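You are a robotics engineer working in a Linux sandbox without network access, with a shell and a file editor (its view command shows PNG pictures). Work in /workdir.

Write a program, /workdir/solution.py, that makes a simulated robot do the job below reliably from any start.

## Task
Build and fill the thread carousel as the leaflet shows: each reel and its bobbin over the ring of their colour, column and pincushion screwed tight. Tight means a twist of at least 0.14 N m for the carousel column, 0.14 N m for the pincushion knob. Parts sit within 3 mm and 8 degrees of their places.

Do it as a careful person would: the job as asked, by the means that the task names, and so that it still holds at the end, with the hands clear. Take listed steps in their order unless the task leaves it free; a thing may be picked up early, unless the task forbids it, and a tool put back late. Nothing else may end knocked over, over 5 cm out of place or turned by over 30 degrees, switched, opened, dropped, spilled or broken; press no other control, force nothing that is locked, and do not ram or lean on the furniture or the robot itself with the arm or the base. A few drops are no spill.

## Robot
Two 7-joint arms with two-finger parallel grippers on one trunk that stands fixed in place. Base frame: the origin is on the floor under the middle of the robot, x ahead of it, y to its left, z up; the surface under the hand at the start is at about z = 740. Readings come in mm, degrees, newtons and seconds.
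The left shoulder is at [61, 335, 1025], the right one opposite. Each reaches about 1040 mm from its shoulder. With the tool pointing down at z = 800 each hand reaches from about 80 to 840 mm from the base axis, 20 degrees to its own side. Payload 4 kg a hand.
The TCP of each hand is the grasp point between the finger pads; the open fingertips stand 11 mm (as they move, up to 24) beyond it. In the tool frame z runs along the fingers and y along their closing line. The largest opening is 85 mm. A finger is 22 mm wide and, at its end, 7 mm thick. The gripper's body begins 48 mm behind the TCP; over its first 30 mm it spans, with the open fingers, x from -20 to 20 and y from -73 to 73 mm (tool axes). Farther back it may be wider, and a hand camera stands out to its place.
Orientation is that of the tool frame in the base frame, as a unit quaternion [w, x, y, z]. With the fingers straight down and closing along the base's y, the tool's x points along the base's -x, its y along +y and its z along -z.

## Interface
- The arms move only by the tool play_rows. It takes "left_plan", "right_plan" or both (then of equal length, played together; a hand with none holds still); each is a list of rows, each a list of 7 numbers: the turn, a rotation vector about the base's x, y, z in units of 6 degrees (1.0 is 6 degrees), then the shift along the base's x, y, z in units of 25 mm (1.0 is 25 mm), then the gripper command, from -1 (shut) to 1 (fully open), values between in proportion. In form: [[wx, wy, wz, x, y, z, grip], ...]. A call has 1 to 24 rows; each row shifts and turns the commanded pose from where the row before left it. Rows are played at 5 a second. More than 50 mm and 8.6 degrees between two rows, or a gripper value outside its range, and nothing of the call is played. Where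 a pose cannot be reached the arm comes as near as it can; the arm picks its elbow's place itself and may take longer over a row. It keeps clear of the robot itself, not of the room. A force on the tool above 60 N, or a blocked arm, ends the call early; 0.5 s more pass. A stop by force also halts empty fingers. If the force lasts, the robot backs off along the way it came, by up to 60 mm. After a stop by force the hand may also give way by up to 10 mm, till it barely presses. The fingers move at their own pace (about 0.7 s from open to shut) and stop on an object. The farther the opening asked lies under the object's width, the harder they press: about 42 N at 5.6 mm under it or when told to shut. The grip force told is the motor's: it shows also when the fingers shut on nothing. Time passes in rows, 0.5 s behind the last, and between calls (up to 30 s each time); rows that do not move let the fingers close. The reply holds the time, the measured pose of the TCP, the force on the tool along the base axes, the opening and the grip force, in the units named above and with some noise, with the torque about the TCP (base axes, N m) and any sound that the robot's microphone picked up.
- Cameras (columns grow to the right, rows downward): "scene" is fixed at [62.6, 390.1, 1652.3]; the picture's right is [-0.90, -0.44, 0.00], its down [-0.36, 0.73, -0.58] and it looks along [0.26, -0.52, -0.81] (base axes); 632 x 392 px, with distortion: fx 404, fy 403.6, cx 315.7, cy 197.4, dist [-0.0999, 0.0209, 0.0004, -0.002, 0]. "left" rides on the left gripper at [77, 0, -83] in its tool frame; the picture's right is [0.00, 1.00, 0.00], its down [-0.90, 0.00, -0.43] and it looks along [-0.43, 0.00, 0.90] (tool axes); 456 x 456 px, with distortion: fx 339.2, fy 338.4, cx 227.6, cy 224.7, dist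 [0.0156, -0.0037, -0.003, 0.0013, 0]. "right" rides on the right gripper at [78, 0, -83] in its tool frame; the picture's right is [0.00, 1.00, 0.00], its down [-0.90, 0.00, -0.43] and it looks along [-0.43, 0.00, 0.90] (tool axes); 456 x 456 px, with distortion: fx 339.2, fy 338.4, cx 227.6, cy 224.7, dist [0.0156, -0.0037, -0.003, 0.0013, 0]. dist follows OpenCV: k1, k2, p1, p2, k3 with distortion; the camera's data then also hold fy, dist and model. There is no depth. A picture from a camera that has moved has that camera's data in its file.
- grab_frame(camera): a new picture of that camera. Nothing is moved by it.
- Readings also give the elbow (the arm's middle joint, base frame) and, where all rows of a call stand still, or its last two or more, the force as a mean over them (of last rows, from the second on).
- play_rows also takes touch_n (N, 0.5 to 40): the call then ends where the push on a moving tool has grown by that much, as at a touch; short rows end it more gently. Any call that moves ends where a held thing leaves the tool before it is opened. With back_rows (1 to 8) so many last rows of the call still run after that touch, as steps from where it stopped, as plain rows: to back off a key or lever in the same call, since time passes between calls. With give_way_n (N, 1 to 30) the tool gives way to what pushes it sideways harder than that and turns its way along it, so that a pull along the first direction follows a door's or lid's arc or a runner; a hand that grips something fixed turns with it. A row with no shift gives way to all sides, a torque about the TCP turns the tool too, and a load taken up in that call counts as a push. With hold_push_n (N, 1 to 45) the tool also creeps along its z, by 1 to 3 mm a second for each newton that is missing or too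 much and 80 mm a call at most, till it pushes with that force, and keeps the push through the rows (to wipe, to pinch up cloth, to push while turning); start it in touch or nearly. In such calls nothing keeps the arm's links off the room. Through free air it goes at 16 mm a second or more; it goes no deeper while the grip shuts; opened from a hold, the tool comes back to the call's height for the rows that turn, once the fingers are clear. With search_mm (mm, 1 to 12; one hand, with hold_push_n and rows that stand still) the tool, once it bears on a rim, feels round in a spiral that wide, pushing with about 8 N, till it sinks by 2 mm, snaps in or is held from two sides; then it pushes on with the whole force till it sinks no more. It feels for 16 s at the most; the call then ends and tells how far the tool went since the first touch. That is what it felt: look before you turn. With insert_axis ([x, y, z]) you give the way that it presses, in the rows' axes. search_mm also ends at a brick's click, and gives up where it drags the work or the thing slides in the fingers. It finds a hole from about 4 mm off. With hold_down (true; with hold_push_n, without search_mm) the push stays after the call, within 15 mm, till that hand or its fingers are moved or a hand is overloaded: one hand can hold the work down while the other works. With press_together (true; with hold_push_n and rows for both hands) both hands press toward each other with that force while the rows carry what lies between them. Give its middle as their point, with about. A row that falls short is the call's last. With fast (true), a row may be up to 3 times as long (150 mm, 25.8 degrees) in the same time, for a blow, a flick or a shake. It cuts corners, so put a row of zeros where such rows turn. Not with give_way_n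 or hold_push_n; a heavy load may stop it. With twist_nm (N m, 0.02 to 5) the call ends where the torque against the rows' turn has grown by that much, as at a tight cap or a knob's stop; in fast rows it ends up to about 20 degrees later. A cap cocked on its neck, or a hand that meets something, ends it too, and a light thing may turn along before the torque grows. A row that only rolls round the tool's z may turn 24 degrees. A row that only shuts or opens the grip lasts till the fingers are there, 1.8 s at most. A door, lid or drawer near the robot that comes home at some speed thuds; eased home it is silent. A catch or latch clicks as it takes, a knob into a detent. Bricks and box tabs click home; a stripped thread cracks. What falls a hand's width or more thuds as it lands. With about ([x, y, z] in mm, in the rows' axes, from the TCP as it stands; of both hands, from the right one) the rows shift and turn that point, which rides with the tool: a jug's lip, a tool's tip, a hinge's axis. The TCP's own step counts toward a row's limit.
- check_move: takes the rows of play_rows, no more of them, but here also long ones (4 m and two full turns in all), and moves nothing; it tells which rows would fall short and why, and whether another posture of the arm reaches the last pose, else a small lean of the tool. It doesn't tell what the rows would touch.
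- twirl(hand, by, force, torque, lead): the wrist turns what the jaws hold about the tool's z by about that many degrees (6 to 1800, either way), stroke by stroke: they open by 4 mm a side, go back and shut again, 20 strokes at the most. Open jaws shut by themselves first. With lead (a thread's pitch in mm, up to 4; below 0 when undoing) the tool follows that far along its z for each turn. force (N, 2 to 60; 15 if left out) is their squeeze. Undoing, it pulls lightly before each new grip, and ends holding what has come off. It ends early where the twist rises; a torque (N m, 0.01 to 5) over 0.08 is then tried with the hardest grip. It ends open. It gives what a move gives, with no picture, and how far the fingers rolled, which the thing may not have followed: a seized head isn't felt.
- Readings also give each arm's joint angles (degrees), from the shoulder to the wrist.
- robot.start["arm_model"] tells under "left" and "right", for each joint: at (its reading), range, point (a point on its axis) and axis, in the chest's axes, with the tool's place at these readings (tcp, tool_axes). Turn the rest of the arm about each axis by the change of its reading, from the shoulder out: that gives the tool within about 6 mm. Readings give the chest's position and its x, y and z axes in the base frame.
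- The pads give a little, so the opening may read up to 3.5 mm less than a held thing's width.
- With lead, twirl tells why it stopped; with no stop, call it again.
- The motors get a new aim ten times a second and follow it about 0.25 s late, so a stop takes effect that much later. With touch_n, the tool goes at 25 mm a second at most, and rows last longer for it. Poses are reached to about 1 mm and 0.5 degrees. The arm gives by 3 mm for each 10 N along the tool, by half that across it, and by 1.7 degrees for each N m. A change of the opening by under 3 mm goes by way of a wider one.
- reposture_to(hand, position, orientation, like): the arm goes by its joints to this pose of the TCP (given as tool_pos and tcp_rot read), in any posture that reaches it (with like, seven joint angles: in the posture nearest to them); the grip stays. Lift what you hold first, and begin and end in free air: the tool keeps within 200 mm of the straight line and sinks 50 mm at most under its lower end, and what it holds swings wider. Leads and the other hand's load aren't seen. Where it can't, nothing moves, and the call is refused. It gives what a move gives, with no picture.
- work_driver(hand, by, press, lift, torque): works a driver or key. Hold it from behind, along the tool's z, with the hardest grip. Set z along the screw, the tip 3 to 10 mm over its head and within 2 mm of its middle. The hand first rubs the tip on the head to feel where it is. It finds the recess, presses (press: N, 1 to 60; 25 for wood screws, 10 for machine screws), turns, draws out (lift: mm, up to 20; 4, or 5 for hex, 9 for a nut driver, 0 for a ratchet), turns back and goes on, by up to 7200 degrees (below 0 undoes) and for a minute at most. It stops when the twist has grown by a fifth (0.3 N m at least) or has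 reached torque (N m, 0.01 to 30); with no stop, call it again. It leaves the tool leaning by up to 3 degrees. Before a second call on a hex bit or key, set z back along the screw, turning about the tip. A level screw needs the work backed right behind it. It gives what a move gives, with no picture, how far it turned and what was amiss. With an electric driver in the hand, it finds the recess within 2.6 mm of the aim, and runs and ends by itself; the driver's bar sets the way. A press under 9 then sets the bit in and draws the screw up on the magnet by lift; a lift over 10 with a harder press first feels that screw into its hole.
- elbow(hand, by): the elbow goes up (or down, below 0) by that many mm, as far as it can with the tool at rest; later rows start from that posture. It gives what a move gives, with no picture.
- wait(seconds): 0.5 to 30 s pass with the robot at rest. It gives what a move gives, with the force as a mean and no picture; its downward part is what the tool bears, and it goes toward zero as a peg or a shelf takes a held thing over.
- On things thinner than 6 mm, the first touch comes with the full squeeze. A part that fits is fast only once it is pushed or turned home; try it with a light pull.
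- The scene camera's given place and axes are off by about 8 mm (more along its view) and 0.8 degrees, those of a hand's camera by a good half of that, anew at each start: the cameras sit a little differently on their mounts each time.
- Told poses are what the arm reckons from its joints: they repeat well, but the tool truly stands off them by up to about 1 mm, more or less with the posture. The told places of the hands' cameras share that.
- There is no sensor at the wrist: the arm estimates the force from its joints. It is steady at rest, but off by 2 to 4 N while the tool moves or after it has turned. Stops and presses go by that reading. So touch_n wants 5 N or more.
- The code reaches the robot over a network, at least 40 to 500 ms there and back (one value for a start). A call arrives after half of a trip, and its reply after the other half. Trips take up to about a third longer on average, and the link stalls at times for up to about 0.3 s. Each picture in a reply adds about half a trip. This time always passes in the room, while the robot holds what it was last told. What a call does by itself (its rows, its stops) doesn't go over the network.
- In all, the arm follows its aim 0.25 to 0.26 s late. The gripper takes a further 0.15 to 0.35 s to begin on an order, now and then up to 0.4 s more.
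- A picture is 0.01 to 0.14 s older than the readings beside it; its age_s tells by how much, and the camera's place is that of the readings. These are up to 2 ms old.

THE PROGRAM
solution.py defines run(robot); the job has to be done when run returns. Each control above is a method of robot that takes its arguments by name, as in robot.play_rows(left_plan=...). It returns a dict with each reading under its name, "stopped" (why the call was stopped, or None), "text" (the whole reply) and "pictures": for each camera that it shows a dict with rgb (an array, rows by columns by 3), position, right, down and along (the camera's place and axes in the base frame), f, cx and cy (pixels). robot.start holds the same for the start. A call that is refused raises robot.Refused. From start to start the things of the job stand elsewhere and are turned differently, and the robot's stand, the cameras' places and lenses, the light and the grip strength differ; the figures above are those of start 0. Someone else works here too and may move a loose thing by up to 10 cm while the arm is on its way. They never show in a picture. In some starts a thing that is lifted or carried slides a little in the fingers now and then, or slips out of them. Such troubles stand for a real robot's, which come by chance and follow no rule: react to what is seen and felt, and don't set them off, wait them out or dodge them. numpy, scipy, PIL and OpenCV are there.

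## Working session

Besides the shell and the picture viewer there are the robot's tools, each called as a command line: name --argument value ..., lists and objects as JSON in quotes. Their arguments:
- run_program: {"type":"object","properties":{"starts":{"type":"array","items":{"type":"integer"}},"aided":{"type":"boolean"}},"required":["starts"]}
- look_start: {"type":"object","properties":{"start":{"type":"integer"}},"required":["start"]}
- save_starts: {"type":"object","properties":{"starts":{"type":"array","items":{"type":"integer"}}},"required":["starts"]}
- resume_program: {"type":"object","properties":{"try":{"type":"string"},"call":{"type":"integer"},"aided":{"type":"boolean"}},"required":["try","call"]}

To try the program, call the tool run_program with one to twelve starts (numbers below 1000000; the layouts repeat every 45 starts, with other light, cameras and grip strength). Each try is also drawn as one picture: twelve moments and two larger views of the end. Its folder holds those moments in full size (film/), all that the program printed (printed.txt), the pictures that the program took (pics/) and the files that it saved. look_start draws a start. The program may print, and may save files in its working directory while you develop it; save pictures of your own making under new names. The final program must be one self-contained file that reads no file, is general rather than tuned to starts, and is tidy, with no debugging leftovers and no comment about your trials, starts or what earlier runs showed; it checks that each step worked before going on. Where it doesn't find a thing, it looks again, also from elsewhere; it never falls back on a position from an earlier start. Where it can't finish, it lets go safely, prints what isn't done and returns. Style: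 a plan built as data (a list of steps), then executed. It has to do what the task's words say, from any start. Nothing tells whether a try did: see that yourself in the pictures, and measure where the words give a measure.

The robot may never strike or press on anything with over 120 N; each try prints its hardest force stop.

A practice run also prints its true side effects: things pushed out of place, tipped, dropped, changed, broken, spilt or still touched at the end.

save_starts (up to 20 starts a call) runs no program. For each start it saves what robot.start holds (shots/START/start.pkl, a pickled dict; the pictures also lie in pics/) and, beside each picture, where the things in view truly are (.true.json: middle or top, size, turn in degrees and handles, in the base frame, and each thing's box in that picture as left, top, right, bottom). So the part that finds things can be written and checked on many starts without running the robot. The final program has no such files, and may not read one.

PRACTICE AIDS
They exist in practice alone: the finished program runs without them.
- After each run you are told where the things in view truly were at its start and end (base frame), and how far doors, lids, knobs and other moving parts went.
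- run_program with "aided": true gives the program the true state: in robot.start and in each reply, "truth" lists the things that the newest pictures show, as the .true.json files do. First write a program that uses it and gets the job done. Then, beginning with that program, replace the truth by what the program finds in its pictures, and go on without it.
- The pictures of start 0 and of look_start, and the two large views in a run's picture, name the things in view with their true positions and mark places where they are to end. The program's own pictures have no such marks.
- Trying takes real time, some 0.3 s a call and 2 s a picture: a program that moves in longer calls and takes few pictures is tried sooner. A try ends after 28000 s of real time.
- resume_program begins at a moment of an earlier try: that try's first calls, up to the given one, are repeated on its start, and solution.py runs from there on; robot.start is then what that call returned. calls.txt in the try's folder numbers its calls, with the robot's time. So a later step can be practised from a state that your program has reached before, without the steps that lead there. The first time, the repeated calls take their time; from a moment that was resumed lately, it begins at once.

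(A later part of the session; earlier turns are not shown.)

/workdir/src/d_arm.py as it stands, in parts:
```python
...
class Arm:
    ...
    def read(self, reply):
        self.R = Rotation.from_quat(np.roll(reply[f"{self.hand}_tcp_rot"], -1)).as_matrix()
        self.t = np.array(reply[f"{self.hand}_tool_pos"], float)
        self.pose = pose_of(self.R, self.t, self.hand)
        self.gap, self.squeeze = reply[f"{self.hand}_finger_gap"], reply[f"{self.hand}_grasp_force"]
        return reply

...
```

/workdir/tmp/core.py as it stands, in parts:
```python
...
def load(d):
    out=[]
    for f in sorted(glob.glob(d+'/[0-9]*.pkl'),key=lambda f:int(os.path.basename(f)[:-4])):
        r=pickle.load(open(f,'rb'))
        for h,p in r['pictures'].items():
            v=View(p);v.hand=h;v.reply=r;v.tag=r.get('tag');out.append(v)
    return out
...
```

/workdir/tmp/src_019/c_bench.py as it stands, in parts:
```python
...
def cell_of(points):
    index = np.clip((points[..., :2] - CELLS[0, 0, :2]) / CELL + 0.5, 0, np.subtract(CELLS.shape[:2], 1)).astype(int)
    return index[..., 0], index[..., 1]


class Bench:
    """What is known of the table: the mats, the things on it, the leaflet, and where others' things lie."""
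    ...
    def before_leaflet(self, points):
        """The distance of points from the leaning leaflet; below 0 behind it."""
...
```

```bash
cd /workdir/runs/021_start2; sed -n '187,372p' log.txt | grep -vE 'choose' | cut -c1-230
```

```text
== red peg after call 165 at 396s
    #167 400s play_ r  n10 [662.7, -247.4, 881.5] F [1.6, -0.7, -1.9] Tz 0.02 g 14.0 0.1  
    #168 402s play_ r  n1 [662.8, -248.6, 881.6] F [2.2, -1.7, -2.6] Tz -0.08 g 84.8 0.0  
  update (<peg [ 659.4 -253.8  749.4] tilt 0.2 s 0.99>, red peg, (v169), 14) -> None  ERR [ 0.4 -0.6  0.4] tilt 0/0 cpu 0.0
    #171 403s play_ r  n2 [659.3, -253.2, 879.3] F [0.2, 0.2, -1.5] Tz -0.21 g 84.8 0.0  
  update (<peg [ 659.4 -253.6  749.4] tilt 0.2 s 1.01>, red peg, (v169, v172), 5) -> None  ERR [ 0.5 -0.5  0.4] tilt 0/0 cpu 0.0
    #173 406s play_ r  n1 [659.2, -253.2, 879.5] F [1.0, 0.5, -2.1] Tz -0.26 g 14.0 0.2  
    #174 407s play_ r  n2 [659.6, -253.3, 865.7] F [2.9, -0.6, -0.9] Tz -0.16 g 14.0 0.0  
    #175 409s play_ r {'touch_n': 7} n7 [659.9, -254.4, 829.8] F [0.3, 1.5, -0.7] Tz 0.17 g 14.0 0.1  
    #176 410s play_ r  n1 [659.3, -253.3, 830.2] F [-0.5, 1.6, -0.8] Tz 0.14 g 5.2 36.0  
  grip (<peg [ 659.4 -253.6  749.4] tilt 0.2 s 1.01>, [right cost 0.3 pick [ 659.5 -253.4  830.7   -0.2    0.1   45. ] 0.1 place [566.7  80.6 849.6   0.   -0.   45. ] 0.0]) -> None <peg [ 0.2 -0.  80.8] tilt 179.9 s 1.01> cpu 0.0
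    #177 412s play_ r {'touch_n': 14} n5 [659.5, -253.6, 851.0] F [-2.2, -0.2, -0.2] Tz -0.15 g 5.2 36.6  
    #179 417s play_ r  n23 [566.8, 80.2, 879.7] F [-2.0, -0.9, 1.2] Tz -0.02 g 5.2 36.4  
    #182 420s play_ r  n10 [567.5, 80.4, 881.1] F [-1.4, 0.7, -1.6] Tz 0.03 g 5.2 36.4  
  check_load ((v180, v183)) -> None <peg [-0.   0.2 80.9] tilt 179.9 s 0.66>[ -0.   -0.1 -57.3] ERR [0.3 0.2 0.2] tilt 0/0 cpu 0.1
  follow_carousel ((v180, v183), red peg) -> True <large tier [569.4  18.7 764.6] tilt 0.3 s 0.93>[-0.  -0.3] spin -87.7 cpu 0.1
    #184 422s play_ r  n2 [566.5, 80.0, 865.1] F [-0.1, 1.1, 0.5] Tz 0.02 g 5.2 36.7  
    #185 424s play_ r {'touch_n': 6} n4 [566.8, 80.8, 847.3] F [0.0, -2.7, 2.7] Tz 0.04 g 5.2 36.1  
  insert (right, red peg) -> True off [ 0.  -0.1 -1.9] cpu 0.0
    #186 425s play_ r  n1 [566.7, 80.5, 845.9] F [1.5, -0.2, 0.8] Tz -0.01 g 14.0 0.0  
    #187 427s play_ r  n6 [566.6, 81.4, 897.3] F [0.3, 2.2, -1.0] Tz -0.13 g 14.0 0.0  
  follow_carousel ((v188), red peg) -> True <large tier [569.9  17.7 764.6] tilt 0.3 s 0.93>[-0.  -0.3] spin -87.7 cpu 0.1
  is_seated (right, <peg [567.4  79.6 768.3] tilt 0.2 s 0.75>, red peg) -> True  ERR [ 0.4 -0.2  0.3] tilt 0/0 cpu 0.6
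== yellow peg after call 188 at 427s
    #190 431s play_ r  n14 [665.0, -315.2, 881.4] F [1.9, -0.7, 0.7] Tz -0.05 g 14.0 0.0  
    #191 433s play_ r  n1 [665.0, -315.1, 881.3] F [1.5, -0.5, -0.2] Tz -0.06 g 84.8 0.1  
  update (<peg [ 659.1 -312.8  749.2] tilt 0.1 s 0.86>, yellow peg, (v192), 14) -> None  ERR [0.1 0.2 0.2] tilt 0/0 cpu 0.0
    #194 434s play_ r  n1 [658.8, -312.9, 878.6] F [-0.8, -0.1, 0.4] Tz -0.2 g 84.8 0.1  
  update (<peg [ 659.3 -312.9  749.2] tilt 0.1 s 0.92>, yellow peg, (v192, v195), 5) -> None  ERR [0.3 0.1 0.2] tilt 0/0 cpu 0.0
    #196 437s play_ r  n1 [658.7, -313.0, 878.4] F [-0.3, -1.1, 0.0] Tz -0.21 g 14.0 0.0  
    #197 438s play_ r  n2 [659.8, -313.1, 865.7] F [0.0, -0.5, -0.9] Tz -0.03 g 14.0 0.1  
    #198 440s play_ r {'touch_n': 7} n8 [659.1, -312.4, 830.3] F [1.1, -2.4, 1.7] Tz -0.02 g 14.0 0.0  
    #199 441s play_ r  n1 [658.9, -312.4, 830.0] F [0.6, -1.4, 1.1] Tz 0.01 g 5.6 36.4  
  grip (<peg [ 659.3 -312.9  749.2] tilt 0.1 s 0.92>, [right cost 0.5 pick [ 659.2 -313.   830.5    0.    -0.   -30. ] 0.0 place [507.9  15.1 849.3   0.   -0.  -30. ] 0.2]) -> None <peg [ 0.9  0.  80.8] tilt 179.8 s 0.92> cpu 0.0
    #200 443s play_ r {'touch_n': 14} n5 [659.0, -312.7, 850.9] F [-0.4, 0.2, -1.5] Tz 0.21 g 5.6 36.4  
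    #202 447s play_ r  n14 [508.7, 14.5, 879.6] F [1.1, -0.3, -1.5] Tz -0.15 g 5.2 36.3  
    #205 449s play_ r  n8 [507.4, 15.7, 880.9] F [0.2, 0.8, -0.9] Tz -0.07 g 5.2 36.3  
  check_load ((v203, v206)) -> None <peg [-5.9 -0.1 75.6] tilt 179.7 s 0.67>[ -0.3   0.1 -57.3] ERR [-5.7  3.9  5.3] tilt 1/0 cpu 0.1
  follow_carousel ((v203, v206), yellow peg) -> True <large tier [570.   18.2 764.6] tilt 0.3 s 0.93>[-0.  -0.3] spin -87.7 cpu 0.1
    #207 451s play_ r  n3 [513.9, 12.5, 859.4] F [-0.4, 0.8, -1.7] Tz 0.02 g 5.2 35.7  
    #208 452s play_ r {'touch_n': 6} n4 [514.0, 12.9, 857.7] F [-1.4, -0.5, 0.1] Tz 0.01 g 5.2 36.3 stopped in row 3 (right hand): TOUCH 
    #209 455s play_ r {'hold_push_n': 8, 'insert_axis': [0, 0, -1]} n10 [514.4, 13.2, 857.3] F [-1.4, 0.1, 7.7] Tz 0.01 g 5.2 36.5  
    #210 472s play_ r {'hold_push_n': 8, 'insert_axis': [0, 0, -1], 'search_mm': 4} n10 [514.8, 13.6, 856.3] F [-1.3, 0.5, 5.9] Tz -0.04 g 5.2 36.8  ['the right tool went since the first touch: [0.4, 0.3, -1.0]']
  insert (right, yellow peg) -> False off [ 1.3  1.2 12.8] cpu 0.0
    #212 474s play_ r  n9 [507.3, 13.9, 874.9] F [-0.4, -0.6, -1.5] Tz 0.0 g 5.2 36.4  
    #215 477s play_ r  n8 [507.5, 15.7, 880.8] F [-0.2, -1.8, -1.1] Tz -0.21 g 5.2 36.6  
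  check_load ((v213, v216)) -> None <peg [-5.6 -0.1 75.6] tilt 179.5 s 0.67>[ -0.5   0.1 -57.3] ERR [-5.7  3.6  4.2] tilt 0/0 cpu 0.1
  follow_carousel ((v213, v216), yellow peg) -> True <large tier [570.4  18.8 764.6] tilt 0.3 s 0.93>[-0.  -0.3] spin -89.5 cpu 0.1
    #217 479s play_ r  n3 [514.8, 14.8, 859.6] F [-0.6, -1.5, -0.6] Tz 0.02 g 5.2 36.4  
    #218 480s play_ r {'touch_n': 6} n4 [514.6, 15.4, 856.7] F [-0.1, 0.0, 1.9] Tz 0.04 g 5.2 35.9 stopped in row 3 (right hand): TOUCH 
    #219 483s play_ r {'hold_push_n': 8, 'insert_axis': [0, 0, -1]} n10 [514.6, 15.9, 856.2] F [0.6, -0.6, 7.9] Tz -0.07 g 5.2 36.4  
    #220 500s play_ r {'hold_push_n': 8, 'insert_axis': [0, 0, -1], 'search_mm': 4} n10 [515.0, 16.5, 855.7] F [0.1, -0.8, 9.3] Tz -0.14 g 5.2 36.2  ['the right tool went since the first touch: [0.5, 0.8, -1.0]']
  insert (right, yellow peg) -> False off [ 1.5  0.9 12.1] cpu 0.0
    #222 502s play_ r  n9 [506.4, 14.8, 875.4] F [1.0, 0.8, 1.3] Tz 0.03 g 5.2 36.5  
    #225 505s play_ r  n8 [508.3, 15.2, 880.3] F [-0.1, 1.3, -0.6] Tz -0.09 g 5.2 37.1  
  check_load ((v223, v226)) -> None <peg [-4.5 -0.1 75.7] tilt 179.0 s 0.65>[ -1.    0.1 -57.3] ERR [-4.3  2.9  2.6] tilt 1/0 cpu 0.1
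  follow_carousel ((v223, v226), yellow peg) -> False <large tier [570.4  18.8 764.6] tilt 0.3 s 0.93>[-0.  -0.3] spin -89.5 cpu 0.1
    #227 507s play_ r  n1 [508.3, 15.3, 880.6] F [-0.4, 1.0, 1.4] Tz -0.11 g 5.2 36.3  
    #229 511s play_ r  n17 [658.9, -313.8, 878.3] F [-1.1, 0.0, 0.7] Tz -0.02 g 5.2 36.6  
    #230 514s play_ r {'touch_n': 6} n11 [659.3, -313.1, 827.8] F [2.5, -0.7, 0.3] Tz 0.15 g 5.2 36.6  
    #231 515s play_ r  n1 [659.3, -313.0, 828.1] F [2.9, 0.2, -0.2] Tz 0.15 g 14.0 0.0  
    #232 517s play_ r  n6 [659.2, -312.6, 882.7] F [0.2, -0.9, -0.2] Tz -0.07 g 14.0 0.1  
    #233 520s play_ r  n10 [331.2, -502.3, 1039.2] F [2.2, -0.6, 2.5] Tz 0.14 g 14.0 0.1  
    #234 522s repos r  n0 [329.8, -502.8, 1040.6] F [2.6, 0.8, -0.6] Tz 0.17 g 14.0 0.0  
  recover (<peg [ 655.2 -310.4  752.1] tilt 0.8 s 0.65>) -> None  cpu 0.1
    #236 527s play_ l  n15 [568.8, -39.5, 970.8] F [-0.8, -1.4, 1.2] Tz -0.22 g 35.6 0.0  
    #237 529s play_ l  n1 [568.0, -40.6, 969.9] F [-1.1, -2.0, 1.3] Tz -0.2 g 85.2 0.0  
    #240 534s play_ l  n17 [624.9, 47.9, 970.0] F [-1.7, -0.7, -1.3] Tz -0.04 g 85.2 0.0  
  find_carousel () -> None  cpu 1.8
    #242 540s play_ l  n14 [329.7, 502.1, 1039.6] F [-0.9, 1.9, 0.8] Tz -0.1 g 85.2 0.0  
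    #243 541s repos l  n0 [329.9, 502.2, 1040.5] F [-0.9, 1.8, 0.1] Tz -0.12 g 85.2 0.1  
    #245 544s play_ r  n10 [656.8, -304.4, 883.0] F [3.6, -0.5, 0.9] Tz 0.0 g 14.0 0.1  
    #246 546s play_ r  n1 [656.8, -304.8, 883.8] F [2.1, 0.5, 0.9] Tz 0.08 g 85.2 0.0  
  update (<peg [ 660.7 -312.1  752.1] tilt 0.2 s 0.94>, yellow peg, (v247), 14) -> None  ERR [1.6 1.  3.1] tilt 0/0 cpu 0.0
    #249 548s play_ r  n2 [660.8, -312.2, 881.7] F [2.9, 0.4, 0.5] Tz -0.1 g 85.2 0.1  
  update (<peg [ 660.6 -312.6  752.1] tilt 0.2 s 1.01>, yellow peg, (v247, v250), 5) -> None  ERR [1.6 0.5 3.1] tilt 0/0 cpu 0.0
    #251 550s play_ r  n1 [660.9, -312.0, 882.0] F [1.7, -1.1, 0.9] Tz -0.14 g 14.0 0.1  
    #252 551s play_ r  n2 [660.0, -311.9, 868.1] F [1.8, -1.1, 4.0] Tz -0.01 g 14.0 0.1  
    #253 553s play_ r {'touch_n': 7} n7 [660.6, -312.2, 833.2] F [0.4, 1.6, -3.8] Tz 0.09 g 14.0 0.2  
    #254 554s play_ r  n1 [660.7, -312.2, 833.5] F [0.7, 2.0, -2.3] Tz 0.07 g 5.2 36.6  
  grip (<peg [ 660.6 -312.6  752.1] tilt 0.2 s 1.01>, [right cost 0.5 pick [ 660.6 -312.4  833.3   -0.2   -0.    60. ] 0.1 place [507.8  22.9 849.3   0.   -0.   45. ] 0.1]) -> None <peg [-0.   0.  81.4] tilt 179.9 s 1.01> cpu 0.0
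    #255 556s play_ r {'touch_n': 14} n5 [660.7, -312.3, 853.7] F [-0.6, -3.6, -2.1] Tz -0.1 g 5.2 36.9  
    #257 560s play_ r  n16 [507.5, 22.9, 879.7] F [-0.9, -0.5, -1.0] Tz -0.14 g 5.2 36.2  
    #260 563s play_ r  n8 [508.1, 22.9, 880.3] F [-1.3, -0.3, -1.2] Tz -0.02 g 5.2 36.9  
  check_load ((v258, v261)) -> None <peg [-0.   0.  81.5] tilt 179.6 s 0.59>[ -0.4  -0.  -57.3] ERR [1.  0.8 2.7] tilt 1/0 cpu 0.1
  follow_carousel ((v258, v261), yellow peg) -> True <large tier [570.3  19.1 764.6] tilt 0.3 s 0.93>[-0.1 -0.3] spin -94.2 cpu 0.1
    #262 564s play_ r  n2 [508.7, 23.6, 865.9] F [-0.2, -1.3, -1.5] Tz -0.01 g 5.2 35.7  
    #263 566s play_ r {'touch_n': 6} n4 [508.9, 24.2, 850.6] F [-0.9, 0.7, 1.5] Tz 0.09 g 5.2 36.5 stopped in row 4 (right hand): TOUCH 
    #264 568s play_ r {'hold_push_n': 8, 'insert_axis': [0, 0, -1]} n10 [509.1, 24.6, 850.0] F [-1.8, -0.5, 7.0] Tz 0.05 g 5.2 36.3  
  insert (right, yellow peg) -> True off [0.6 0.7 0.5] cpu 0.0
    #265 570s play_ r  n1 [509.0, 24.5, 849.4] F [-1.9, -1.3, 1.1] Tz 0.04 g 14.0 0.1  
    #266 572s play_ r  n5 [508.4, 24.0, 893.8] F [-0.2, -0.5, -1.4] Tz -0.2 g 14.0 0.1  
  follow_carousel ((v267), yellow peg) -> True <large tier [570.2  18.5 764.6] tilt 0.3 s 0.93>[-0.1 -0.3] spin -94.2 cpu 0.1
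  is_seated (right, <peg [508.3  23.  768. ] tilt 0.0 s 0.73>, yellow peg) -> True  ERR [ 0.3 -0.  -0. ] tilt 0/0 cpu 0.6
== green reel after call 267 at 572s
    #269 576s play_ r  n11 [637.5, -396.2, 847.3] F [-0.9, -0.3, -0.5] Tz -0.16 g 14.0 0.1  
    #270 578s play_ r  n1 [637.3, -395.9, 847.5] F [0.7, -0.9, 0.4] Tz -0.17 g 85.2 0.1  
  update (<green reel [ 636.3 -396.   740. ] tilt 0.0 s 0.94>, green reel, (v271), 14) -> None  ERR [ 0.3  0.  -0. ] tilt 0/0 cpu 0.3
    #273 580s play_ r  n1 [636.2, -395.9, 840.0] F [0.7, -0.4, 0.7] Tz -0.04 g 85.2 0.1  
  update (<green reel [ 636.3 -396.1  740. ] tilt 0.0 s 0.98>, green reel, (v271, v274), 5) -> None  ERR [ 0.3 -0.1 -0. ] tilt 0/0 cpu 0.5
    #275 582s play_ r  n1 [636.2, -396.0, 839.8] F [0.1, -1.0, 1.5] Tz -0.01 g 38.4 0.0  
    #276 583s play_ r  n2 [636.1, -396.6, 825.9] F [-0.8, -1.4, 1.2] Tz 0.06 g 38.4 0.0  
    #277 585s play_ r {'touch_n': 7} n8 [636.6, -395.9, 789.4] F [1.8, 0.7, -1.3] Tz -0.23 g 38.4 0.0  
    #278 587s play_ r  n1 [636.5, -395.5, 789.4] F [0.9, 1.3, -2.4] Tz -0.25 g 30.0 38.5  
  grip (<green reel [ 636.3 -396.1  740. ] tilt 0.0 s 0.98>, [right cost 0.7 pick [ 636.3 -396.1  789.3    0.     0.   -30. ] 0.0 place [565.4 -44.  827.6   0.   -0.   45. ] 0.4]) -> None <green reel [-0.1 -0.  49.4] tilt 179.7 s 
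    #279 588s play_ r {'touch_n': 14} n5 [636.6, -395.6, 810.2] F [2.5, -0.5, -0.6] Tz 0.04 g 30.0 39.0  
    #281 592s play_ r  n13 [565.0, -44.4, 947.6] F [2.6, -1.3, -0.4] Tz 0.11 g 30.0 38.5  
    #284 595s play_ r  n8 [565.1, -43.9, 947.4] F [-0.7, 0.1, 0.1] Tz -0.01 g 30.0 38.1  
  check_load ((v282, v285)) -> None <green reel [-0.5 -0.1 49.6] tilt 179.4 s 1.02>[  0.5   0.3 -57.3] ERR [-0.1 -0.1 -0.2] tilt 1/1 cpu 0.2
  follow_carousel ((v282, v285), green reel) -> True <peg [565.6 -43.  767.7] tilt 4.1 s 0.54>[-0.8 -4. ] spin -94.3 cpu 1.1
    #286 598s play_ r  n5 [563.8, -48.7, 906.4] F [-0.4, -1.5, -1.4] Tz 0.28 g 30.0 38.8  
    #287 600s play_ r {'touch_n': 6} n17 [564.6, -48.2, 899.1] F [-1.3, 1.9, 4.8] Tz -0.05 g 30.0 39.0 stopped in row 4 (right hand): TOUCH 
    #288 602s play_ r {'hold_push_n': 8, 'insert_axis': [0, 0, -1]} n10 [565.3, -48.4, 898.4] F [-1.8, 2.7, 8.2] Tz -0.03 g 30.0 39.4  
    #289 619s play_ r {'hold_push_n': 8, 'insert_axis': [0, 0, -1], 'search_mm': 4} n10 [568.5, -51.6, 895.4] F [-2.2, 0.5, 8.3] Tz 0.08 g 30.0 39.1  ['the right tool went since the first touch: [3.1, -3.1, -3.0]']
  insert (right, green reel) -> False off [ 3.6 -8.1 67.5] cpu 0.0
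    #291 622s play_ r  n10 [563.8, -44.4, 942.6] F [-0.8, 0.0, 2.1] Tz -0.18 g 30.0 39.1  
    #294 625s play_ r  n8 [565.1, -43.8, 947.7] F [-1.7, 1.7, 1.8] Tz -0.14 g 30.0 38.8  
  check_load ((v292, v295)) -> None <green reel [-0.7 -0.1 49.7] tilt 179.4 s 1.02>[  0.5   0.3 -57.3] ERR [-0.3 -1.1 -1. ] tilt 1/1 cpu 0.3
  follow_carousel ((v292, v295), green reel) -> False <peg [565.6 -43.  767.7] tilt 4.1 s 0.54>[-0.8 -4. ] spin -94.3 cpu 1.1
    #296 627s play_ r  n1 [565.0, -43.5, 947.8] F [-1.7, 0.9, 0.6] Tz -0.12 g 30.0 38.8  
    #298 631s play_ r  n13 [637.0, -394.9, 840.3] F [1.2, 0.1, 1.0] Tz -0.24 g 30.0 39.0  
    #299 634s play_ r {'touch_n': 6} n11 [636.2, -396.3, 789.3] F [0.9, 0.3, 2.9] Tz 0.1 g 30.0 39.1 stopped in row 11 (right hand): TOUCH 
    #300 635s play_ r  n1 [636.3, -396.3, 789.2] F [1.2, -0.1, 1.0] Tz 0.06 g 37.6 0.0  
    #301 637s play_ r  n6 [635.7, -396.6, 840.0] F [-2.8, 0.2, -0.5] Tz 0.03 g 37.6 0.1  
    #302 640s play_ r  n10 [330.7, -502.0, 1039.2] F [-0.1, -1.0, -0.5] Tz 0.02 g 37.6 0.0  
    #303 642s repos r  n0 [330.7, -502.1, 1040.1] F [-0.1, -1.1, -0.2] Tz 0.05 g 37.6 0.1  
  recover (<green reel [ 635.5 -396.1  739.6] tilt 0.5 s 1.02>) -> None  cpu 0.1
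    #305 646s play_ l  n15 [568.4, -42.6, 969.4] F [1.5, -1.3, 1.0] Tz -0.16 g 85.2 0.0  
    #308 651s play_ l  n17 [623.2, 47.8, 972.4] F [-0.1, 0.7, 1.9] Tz 0.01 g 85.2 0.1  
  find_carousel () -> None  cpu 1.8
    #310 656s play_ l  n13 [329.1, 502.6, 1039.3] F [0.3, -0.9, -0.1] Tz -0.17 g 85.2 0.1  
    #311 657s repos l  n0 [329.6, 502.4, 1040.2] F [0.1, -0.7, -1.2] Tz -0.13 g 85.2 0.0  
    #313 660s play_ r  n10 [634.6, -397.7, 846.4] F [0.9, 2.8, -0.9] Tz 0.11 g 37.6 0.0  
    #314 662s play_ r  n1 [634.6, -397.8, 846.7] F [1.0, 1.5, -0.7] Tz 0.08 g 85.2 0.1  
  update (<green reel [ 635.5 -395.9  739.6] tilt 1.2 s 0.96>, green reel, (v315), 14) -> None  ERR [ 0.  -0.  -0.4] tilt 1/0 cpu 0.3
    #317 664s play_ r  n2 [636.2, -395.8, 840.0] F [-0.9, 0.6, -0.7] Tz 0.07 g 85.2 0.0  
  update (<green reel [ 635.3 -395.9  739.7] tilt 1.3 s 1.00>, green reel, (v315, v318), 5) -> None  ERR [-0.1 -0.  -0.3] tilt 1/0 cpu 0.5
    #319 667s play_ r  n1 [636.6, -396.1, 840.4] F [-1.4, 1.3, 0.0] Tz 0.06 g 38.4 0.1  
    #320 668s play_ r  n2 [636.9, -395.9, 825.1] F [0.3, -0.8, -0.9] Tz 0.13 g 38.4 0.0  
    #321 670s play_ r {'touch_n': 7} n8 [636.2, -395.7, 789.5] F [-0.6, 0.7, 1.4] Tz 0.0 g 38.4 0.0  
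    #322 672s play_ r  n1 [636.1, -395.6, 789.4] F [-1.0, 0.8, 0.7] Tz -0.02 g 30.0 38.8  
  grip (<green reel [ 635.3 -395.9  739.7] tilt 1.3 s 1.00>, [right cost 0.7 pick [ 636.4 -396.1  789.     0.2    1.3  -60. ] 0.1 place [554.8 -42.9 827.6   0.   -0.  -60. ] 0.3]) -> None <green reel [ 0.6  0.  49.7] tilt 180.0 s 
    #323 673s play_ r {'touch_n': 14} n5 [635.4, -395.9, 810.3] F [-0.3, 0.6, -1.2] Tz -0.07 g 30.0 38.7  
    #325 677s play_ r  n13 [555.2, -42.0, 947.0] F [1.1, -1.8, -1.0] Tz 0.09 g 29.6 38.7  
    #328 680s play_ r  n8 [555.1, -42.3, 948.3] F [0.8, 0.9, -0.7] Tz -0.03 g 29.6 38.4  
  check_load ((v326, v329)) -> None <green reel [ 0.7 -0.1 49.8] tilt 179.4 s 1.00>[ -0.6   0.1 -57.3] ERR [ 0.3  1.4 -0.5] tilt 1/2 cpu 0.2
  follow_carousel ((v326, v329), green reel) -> True <peg [556.2 -41.3 767.7] tilt 3.7 s 0.63>[-2.8 -2.4] spin -102.8 cpu 1.0
    #330 683s play_ r  n5 [552.1, -45.5, 906.8] F [-0.6, 0.5, -0.2] Tz -0.03 g 29.6 38.5  
    #331 684s play_ r {'touch_n': 6} n17 [552.8, -45.0, 899.3] F [3.2, -0.4, 0.6] Tz -0.1 g 29.6 38.7 stopped in row 4 (right hand): TOUCH 
    #332 687s play_ r {'hold_push_n': 8, 'insert_axis': [0, 0, -1]} n10 [552.2, -44.4, 898.2] F [1.5, -0.8, 7.2] Tz -0.09 g 29.6 39.2  
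    #333 705s play_ r {'hold_push_n': 8, 'insert_axis': [0, 0, -1], 'search_mm': 4} n10 [554.8, -47.0, 827.5] F [1.1, -1.2, 5.0] Tz 0.16 g 29.6 38.6  ['the right tool went since the first touch: [2.7, -2.6, -70.4]']
  insert (right, green reel) -> True off [ 5.  -1.3 -0.1] cpu 0.0
    #334 707s play_ r  n1 [554.9, -46.9, 827.8] F [0.6, -0.3, -1.0] Tz 0.02 g 38.4 0.0  
    #335 709s play_ r  n6 [553.8, -46.9, 876.3] F [4.7, -0.5, -1.0] Tz 0.02 g 38.4 0.1  
  follow_carousel ((v336), green reel) -> True <peg [555.5 -40.5 767.7] tilt 3.7 s 0.63>[-2.8 -2.4] spin -103.7 cpu 0.6
  is_seated (right, <green reel [557.2 -42.7 778.3] tilt 0.1 s 0.46>, green reel) -> False  ERR [-3.7  1.3 -0.7] tilt 0/0 cpu 0.7
    #337 715s play_ r  n17 [330.3, -501.8, 1039.2] F [2.1, -0.4, 0.7] Tz 0.01 g 38.4 0.1  
    #338 717s repos r  n0 [330.4, -502.1, 1040.1] F [1.5, -0.5, -1.0] Tz -0.05 g 38.4 0.0  
    #340 721s play_ l  n15 [568.0, -40.9, 969.4] F [0.9, -0.2, -0.1] Tz -0.08 g 85.2 0.0  
    #343 726s play_ l  n17 [624.3, 47.3, 972.0] F [-1.0, -0.5, -0.6] Tz -0.06 g 85.2 0.2  
  find_carousel () -> None  cpu 1.8
    #345 732s play_ l  n14 [330.1, 502.3, 1040.2] F [-0.3, 1.4, -0.1] Tz 0.03 g 85.2 0.0  
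    #346 733s repos l  n0 [330.2, 502.7, 1040.0] F [-0.2, 1.2, 0.3] Tz 0.09 g 85.2 0.0  
    #348 736s play_ r  n13 [571.2, -48.9, 916.7] F [0.9, -0.6, 0.9] Tz 0.0 g 38.4 0.1  
    #349 738s play_ r  n1 [570.8, -49.8, 916.0] F [3.4, -0.1, -1.4] Tz -0.02 g 85.2 0.0  
  update (<green reel [561.3 -43.4 778.6] tilt 0.0 s 0.82>, green reel, (v350), 14) -> None  ERR [ 0.3  0.6 -0.4] tilt 0/0 cpu 0.7
    #352 743s play_ r  n13 [561.7, -43.8, 879.1] F [3.4, -1.8, -0.7] Tz 0.02 g 85.2 0.0  
  update (<green reel [561.4 -43.7 778.6] tilt 0.0 s 0.90>, green reel, (v350, v353), 5) -> None  ERR [ 0.4  0.3 -0.4] tilt 0/0 cpu 1.3
```

```bash
cd /workdir/tmp; ls; cat v.py t7.py t6.py; cat t1.py
```

```text
a.png
all1.sh
b.png
cal.py
core.py
dev.py
e1.py
e2.py
e3.py
e4.py
e5.py
e6.py
e7.py
ed.py
geo.py
hooks.py
lib0.py
lib1.py
loads.py
m0.png
m12.png
m16.png
m4.png
m8.png
mk.py
mo.py
mont.py
o1.txt
o2.txt
pad.py
pad2.py
prof.out
prof.py
src_019
t1.py
t2.py
t3.py
t4.py
t5.py
t6.py
t7.py
tab.py
tab2.py
tier.py
tiercal.pkl
v.py
v1.py
v2.py
v3.py
v4.py
v5.py
v6.py
x0.pkl
x1.py
"""v.py rundir n[:half[:cx:cy]] ... : pictures with the state's outlines (state of the NEXT picture if n is followed by +)"""
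exec(open('/workdir/tmp/dev.py').read())
def loadpic(d,n):
    r=pickle.load(open(f'{d}/{n}.pkl','rb')); (h,p),=r['pictures'].items(); st=r['state']; k=int(h=='left')
    v=View(p,r['last'][h+'_tool_pos'],r['last'][h+'_finger_gap']); v.hand=h; v.n=n; v.truth=r['truth']
    if st['cams'][k]: v.mount(st['cams'][k][0]); v.read_colours(st['cams'][k][1])
    v.things=[Thing(*t) for t in st['things']]; v.mounted={a:v.things[i] for a,i in st['mounted'].items()}; v.mats=[Thing(*t) for t in st['mats']]
    v.load=st['loads'][k] and Thing(*st['loads'][k]).placed_by(v.tool_R,v.tool_t); return v
def draw(v,things,half=228,c=(228,228),size=456):
    k=size/2/half; c=np.array(c,float)
    im=cv2.warpAffine(v.rgb[:,:,::-1].astype(np.uint8),np.array([[k,0,(half-c[0])*k],[0,k,(half-c[1])*k]]),(size,size),flags=cv2.INTER_CUBIC)
    for t in things:
        for u in outline(t,v,[o for o in things if o is not t]).pixels: cv2.circle(im,tuple(np.round((u-c+half)*k).astype(int)),0,(255,0,255),-1)
    cv2.putText(im,str(v.n),(2,14),0,.5,(0,255,255)); return im
if __name__=='__main__' and sys.argv[0].endswith('/v.py'):
    ims=[]
    for a in sys.argv[2:]:
        bare=a.endswith('b'); a=[int(x) for x in a.rstrip('b').split(':')]; v=loadpic(sys.argv[1],a[0])
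        ims.append(draw(v,[] if bare else v.things+[v.load]*bool(v.load),*(a[1:2]),*([a[2:]] if a[2:] else [])))
    sheet(ims,min(3,len(ims)))
"""offline: plans for dropped things"""
import sys; args=sys.argv[1:]
exec(open('/workdir/tmp/v.py').read().split("if __name__")[0])
import re,time
plan={s.name:s for s in make_plan()}
class R:
    Refused=KeyError
    start={f'{h}_{k}':v for h,y in (('left',502),('right',-502)) for k,v in dict(tcp_rot=[0,1,0,0],tool_pos=[330,y,1040],finger_gap=85,grasp_force=0).items()}
def job_of(f):
    d=pickle.load(open(f,'rb')); j=Job(R); b=j.bench
    b.mats=[Thing(*t) for t in d['mats']]; b.things=[Thing(*t) for t in d['things']]; b.leaflet=d['leaflet']; b.foreign=d['foreign']; b.mounds=d['mounds']*1.0
    j.mounted={k:b.things[i] for k,i in d['mounted'].items()}; return j
def show(tr,direct): return '%s %s c%.0f pick %s place %s'%(tr.arm.hand[0],'direct' if direct else 'staged',tr.cost,tr.pick.pose.round().astype(int),tr.place.pose.round().astype(int)[2:])
def state_for(d,name):
    return f"{d}/state_{re.search('== '+name+r' after call (\d+)',open(d+'/log.txt').read())[1]}.pk"
if __name__=='__main__' and sys.argv[0].endswith('t7.py'):
    rng=np.random.default_rng(int(args[4]) if args[4:] else 0)
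    for d in args[2].split(','):
      for k in range(int(args[3])):
        j=job_of(state_for(d,args[0])); st=plan[args[0]]; t=j.part(st.kind,st.colour)
        for _ in range(999):
            spot=(t.t+j.disc.t)/2+np.r_[rng.uniform(-120,120,2),0]; spot[2]=750; fl=j.bench.floors(spot,t.size,t)
            ps=list(rest_poses(t,spot,fl[:1],[int(args[1])])); p=ps[rng.integers(len(ps))]
            pts=p.shape.bodies[0].skin[0]@p.R.T+p.t
            if len(fl)==1 and fl[0]<750 and min(o.distance(pts).min() for o in j.bench.besides(t))>2 and j.bench.vacant(spot+30*UP): break
        t.take_pose(p); t0=time.time()
        try: print(t.middle.round(),round(bearing(t.axis)),show(*j.choose(t,st)),'%.1fs'%(time.time()-t0),flush=True)
        except Mishap as e: print(t.middle.round(),round(bearing(t.axis)),e,'%.1fs'%(time.time()-t0),flush=True)
"""offline: is_seated and follow_carousel on logged pictures"""
import sys; args=sys.argv[1:]
exec(open('/workdir/tmp/v.py').read().split("if __name__")[0])
import re,time
plan={s.name:s for s in make_plan()}
def job_of(v):
    j=Job.__new__(Job); j.bench=Bench(); j.bench.things=v.things; j.bench.mats=v.mats; j.mounted=v.mounted; return j
for d in args:
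    L=open(d+'/log.txt').read().split('\n'); out=[]
    for i,l in enumerate(L):
        m=re.match(r'  follow_carousel \(\(([v\d, ]+)\), ([\w ]+)\)',l)
        if not m: continue
        vs=[loadpic(d,int(n)) for n in re.findall(r'\d+',m[1])]; j=job_of(vs[-1]); st=plan[m[2]]
        ok=j.follow_carousel(vs,st)
        if L[i+1].startswith('  is_seated'):
            t=j.bench.things[-1]; f=j.threaded(t,st,vs); out.append('%s z%+.1f s%.2f'%(m[2][-6:],j.over_seat(f,st),f.score))
        elif 'peg' in st.base: out.append('[%s %.2f]'%(ok,j.mounted[st.base].score))
    print(d,' | '.join(out),flush=True)
exec(open('/workdir/tmp/dev.py').read())
ims=[]
for d in sys.argv[2:]:
    t0=time.time(); V,T,cal=loadrun(d); t1=time.time(); b=read_bench(V); t2=time.time()
    out=[]
    for t in b.things:
        e=truth_err(t,T)
        if e and (norm(e[0])>3.5 or abs(e[1]-min(t.tilt,180-t.tilt if t.shape.reversible else 999))>8) and not (t.kind=='thimble' and norm(e[0])>30): out.append(f'{t} {e[0]} tilt {t.tilt:.0f}/{e[1]}')
    print(d[-3:],len(b.things),'t %.0f %.0f'%(t1-t0,t2-t1),'mats',[int(m.score*100) for m in b.mats],'next',CELLS[0,b.foreign[0],1].max(initial=-999)-b.things[0].t[1].round(),'leaf',b.leaflet[0][0].round()-b.things[0].t[0].round(),' '.join('%.0f'%(t.score*100) for t in b.things),out,flush=True)
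    row=[crop(best_views(V,t.middle,b.besides(t),1)[0],[t],b.things,size=130) for t in b.things if t.kind not in('peg','foot','large tier')]
    ims+=(row+[np.zeros((130,130,3),np.uint8)]*16)[:16]
    pickle.dump(([(t.kind,t.colour,t.R,t.t) for t in b.mats+b.things],b.leaflet,b.foreign,b.mounds),open(d+'/bench.pk','wb'))
sheet(ims,16 if len(ims)>48 else 8,sys.argv[1])
```

```bash
cd /workdir/tmp; cat dev.py; cat > t8.py <<'E'
exec(open('/workdir/tmp/v.py').read().split("if __name__")[0])
d='/workdir/runs/021_start9'
ns=sorted(int(f.split('/')[-1][:-4]) for f in glob.glob(d+'/*.pkl'))
print(ns[:24])
st=pickle.load(open(sorted(glob.glob(d+'/state_*.pk'),key=lambda f:int(f.split('_')[-1][:-3]))[0],'rb')); print(st['leaflet'])
b=Bench(); b.leaflet=st['leaflet']; b.foreign=st['foreign']
for p in ([775,-156,750],[757,-8,750]): print(b.before_leaflet(np.array(p,float)), b.foreign[cell_of(np.array(p,float))])
E
python3 t8.py; python3 v.py ../runs/021_start9 $(ls ../runs/021_start9/*.pkl | xargs -n1 basename | sed 's/.pkl//' | sort -n | sed -n '5,8p;15,16p' | sed 's/$/b/')
```

```text
import sys,glob,os,pickle,time
exec(''.join(open(f).read() for f in sorted(glob.glob('/workdir/src/[a-%s]_*.py'%os.environ.get('UPTO','z')))))
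np.set_printoptions(suppress=True,linewidth=190,precision=1)
def loadrun(d):
    V=[];T={}
    for f in sorted(glob.glob(d+'/[0-9]*.pkl'),key=lambda f:int(os.path.basename(f)[:-4])):
        r=pickle.load(open(f,'rb'))
        for h,p in r['pictures'].items():
            v=View(p,r['last'][h+'_tool_pos'],r['last'][h+'_finger_gap']);v.hand=h;v.tag=r.get('tag');v.raw=p['rgb'];V.append(v)
        tr=r.get('truth',[]); tr=tr['things'] if isinstance(tr,dict) else tr
        for t in tr: T[t['name'],tuple(np.round(np.array(t['centre'])/8))]=t
    cal={}
    for h in ('right','left'):
        W=[v for v in V if v.hand==h]; cal[h]=e,w=calibrate([v for v in W if v.boxes[0,0,1]>40][:10])
        for v in W: v.mount(e); v.read_colours(w)
    return V,list(T.values()),cal
def crop(view,things,others=(),size=200,c=None,half=None):
    t=things[0]; c=view.project(t.middle if c is None else c); h=half or (t.size+6)*view.scale(t.middle); k=size/2/h
    im=cv2.warpAffine(view.rgb[:,:,::-1].astype(np.uint8),np.array([[k,0,(h-c[0])*k],[0,k,(h-c[1])*k]]),(size,size),flags=cv2.INTER_CUBIC)
    for t,col in zip(things,[(255,0,255),(0,255,0),(255,255,0)]*9):
        for u in outline(t,view,[o for o in others if o is not t]).pixels: cv2.circle(im,tuple(np.round((u-c+h)*k).astype(int)),0 if size<250 else 1,col,-1)
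    t=things[0]; cv2.putText(im,f'{t} {t.score:.2f} t{t.tilt:.0f}',(2,11),0,.38,(0,255,255)); return im
def sheet(ims,cols,f='/workdir/tmp/a.png'):
    ims=list(ims)
    while len(ims)%cols: ims.append(np.zeros_like(ims[0]))
    cv2.imwrite(f,np.vstack([np.hstack(ims[i:i+cols]) for i in range(0,len(ims),cols)]))
NAMES={'foot':'foot','washer':'washer','large tier':'large','small tier':'small','peg':'peg','reel':'cotton','bobbin':'bobbin','thimble':'thimble'}
def truth_err(t,T):
    c=[x for x in T if NAMES.get(t.kind,'?') in x['name']]
    if not c: return None
    x=min(c,key=lambda x:norm(x['centre']-t.middle)); return t.middle-x['centre'],min(x['tilt'],180-x['tilt']) if t.shape.reversible else x['tilt']
[4, 6, 8, 10, 12, 14, 16, 18, 21, 23, 25, 27, 29, 31, 33, 35, 39, 42, 58, 61, 64, 67, 75, 78]
(array([ 767.2, -159.5,  740. ]), array([-1. , -0.2, -0. ]))
-3.36572250954322 False
-15.29660602785603 False
```

View /workdir/tmp/a.png

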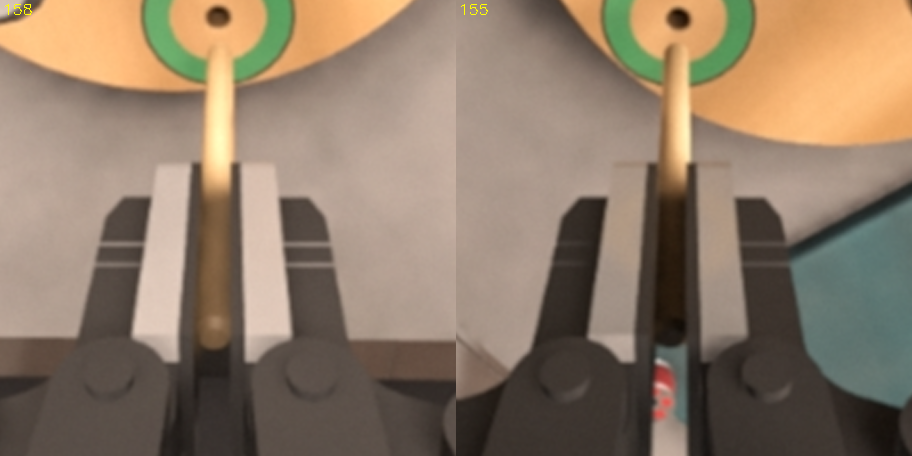

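```bash
cd /workdir; python3 tmp/v.py runs/021_start9 12b 14b 16b 18b 29b 35b
```

```text
(no output)
```

View /workdir/tmp/a.png

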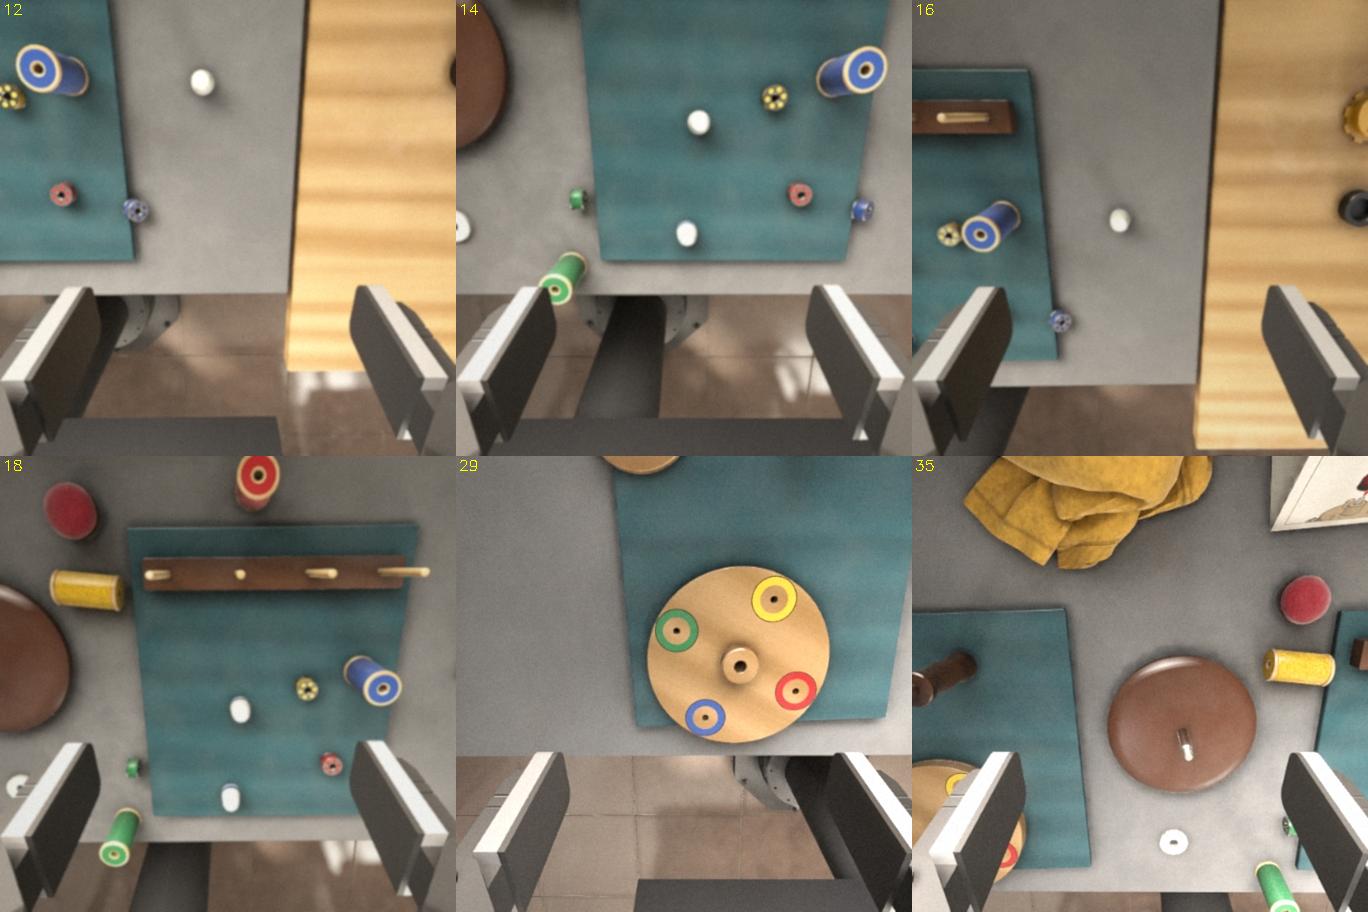

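```bash
cd /workdir; python3 tmp/v.py runs/021_start3 457:70:228:215 475:70:228:225 478:70:228:215 457:70:228:215b 475:70:228:225b 542:90:228:225b; python3 - <<'E'
import pickle,glob
for n in (454,457,475,478,481,542):
    r=pickle.load(open(f'runs/021_start3/{n}.pkl','rb'))
    print(n,[x for x in r['truth'] if 'knob' in x['name']])
import numpy as np
o=[]
for f in sorted(glob.glob('runs/010_*/bench.pk')):
    T,l,_,_=pickle.load(open(f,'rb')); rack=[t for t in T if t[0]=='rack'][0]; m=[t for t in T if t[0]=='mat']
    o.append((f[14:-9],round(rack[3][0]),round(l[0][0]-rack[3][0]),round(np.degrees(np.arctan2(-l[1][1],-l[1][0]))),[round(x[3][0]) for x in m]))
print(o)
E
```

```text
454 []
457 []
475 []
478 []
481 []
542 []
[('141', 609, 150, -4, [497, 504]), ('142', 558, 147, 5, [446, 446]), ('144', 709, 122, 5, [597, 594]), ('147', 609, 132, -9, [497, 501]), ('149', 558, 142, 1, [447, 447]), ('152', 560, 118, 4, [447, 447]), ('163', 559, 102, -2, [447, 451]), ('166', 658, 138, 4, [547, 558]), ('169', 559, 164, 4, [447, 436]), ('170', 559, 142, -3, [447, 460]), ('172', 608, 160, -2, [496, 508]), ('175', 560, 130, 1, [448, 454])]
```

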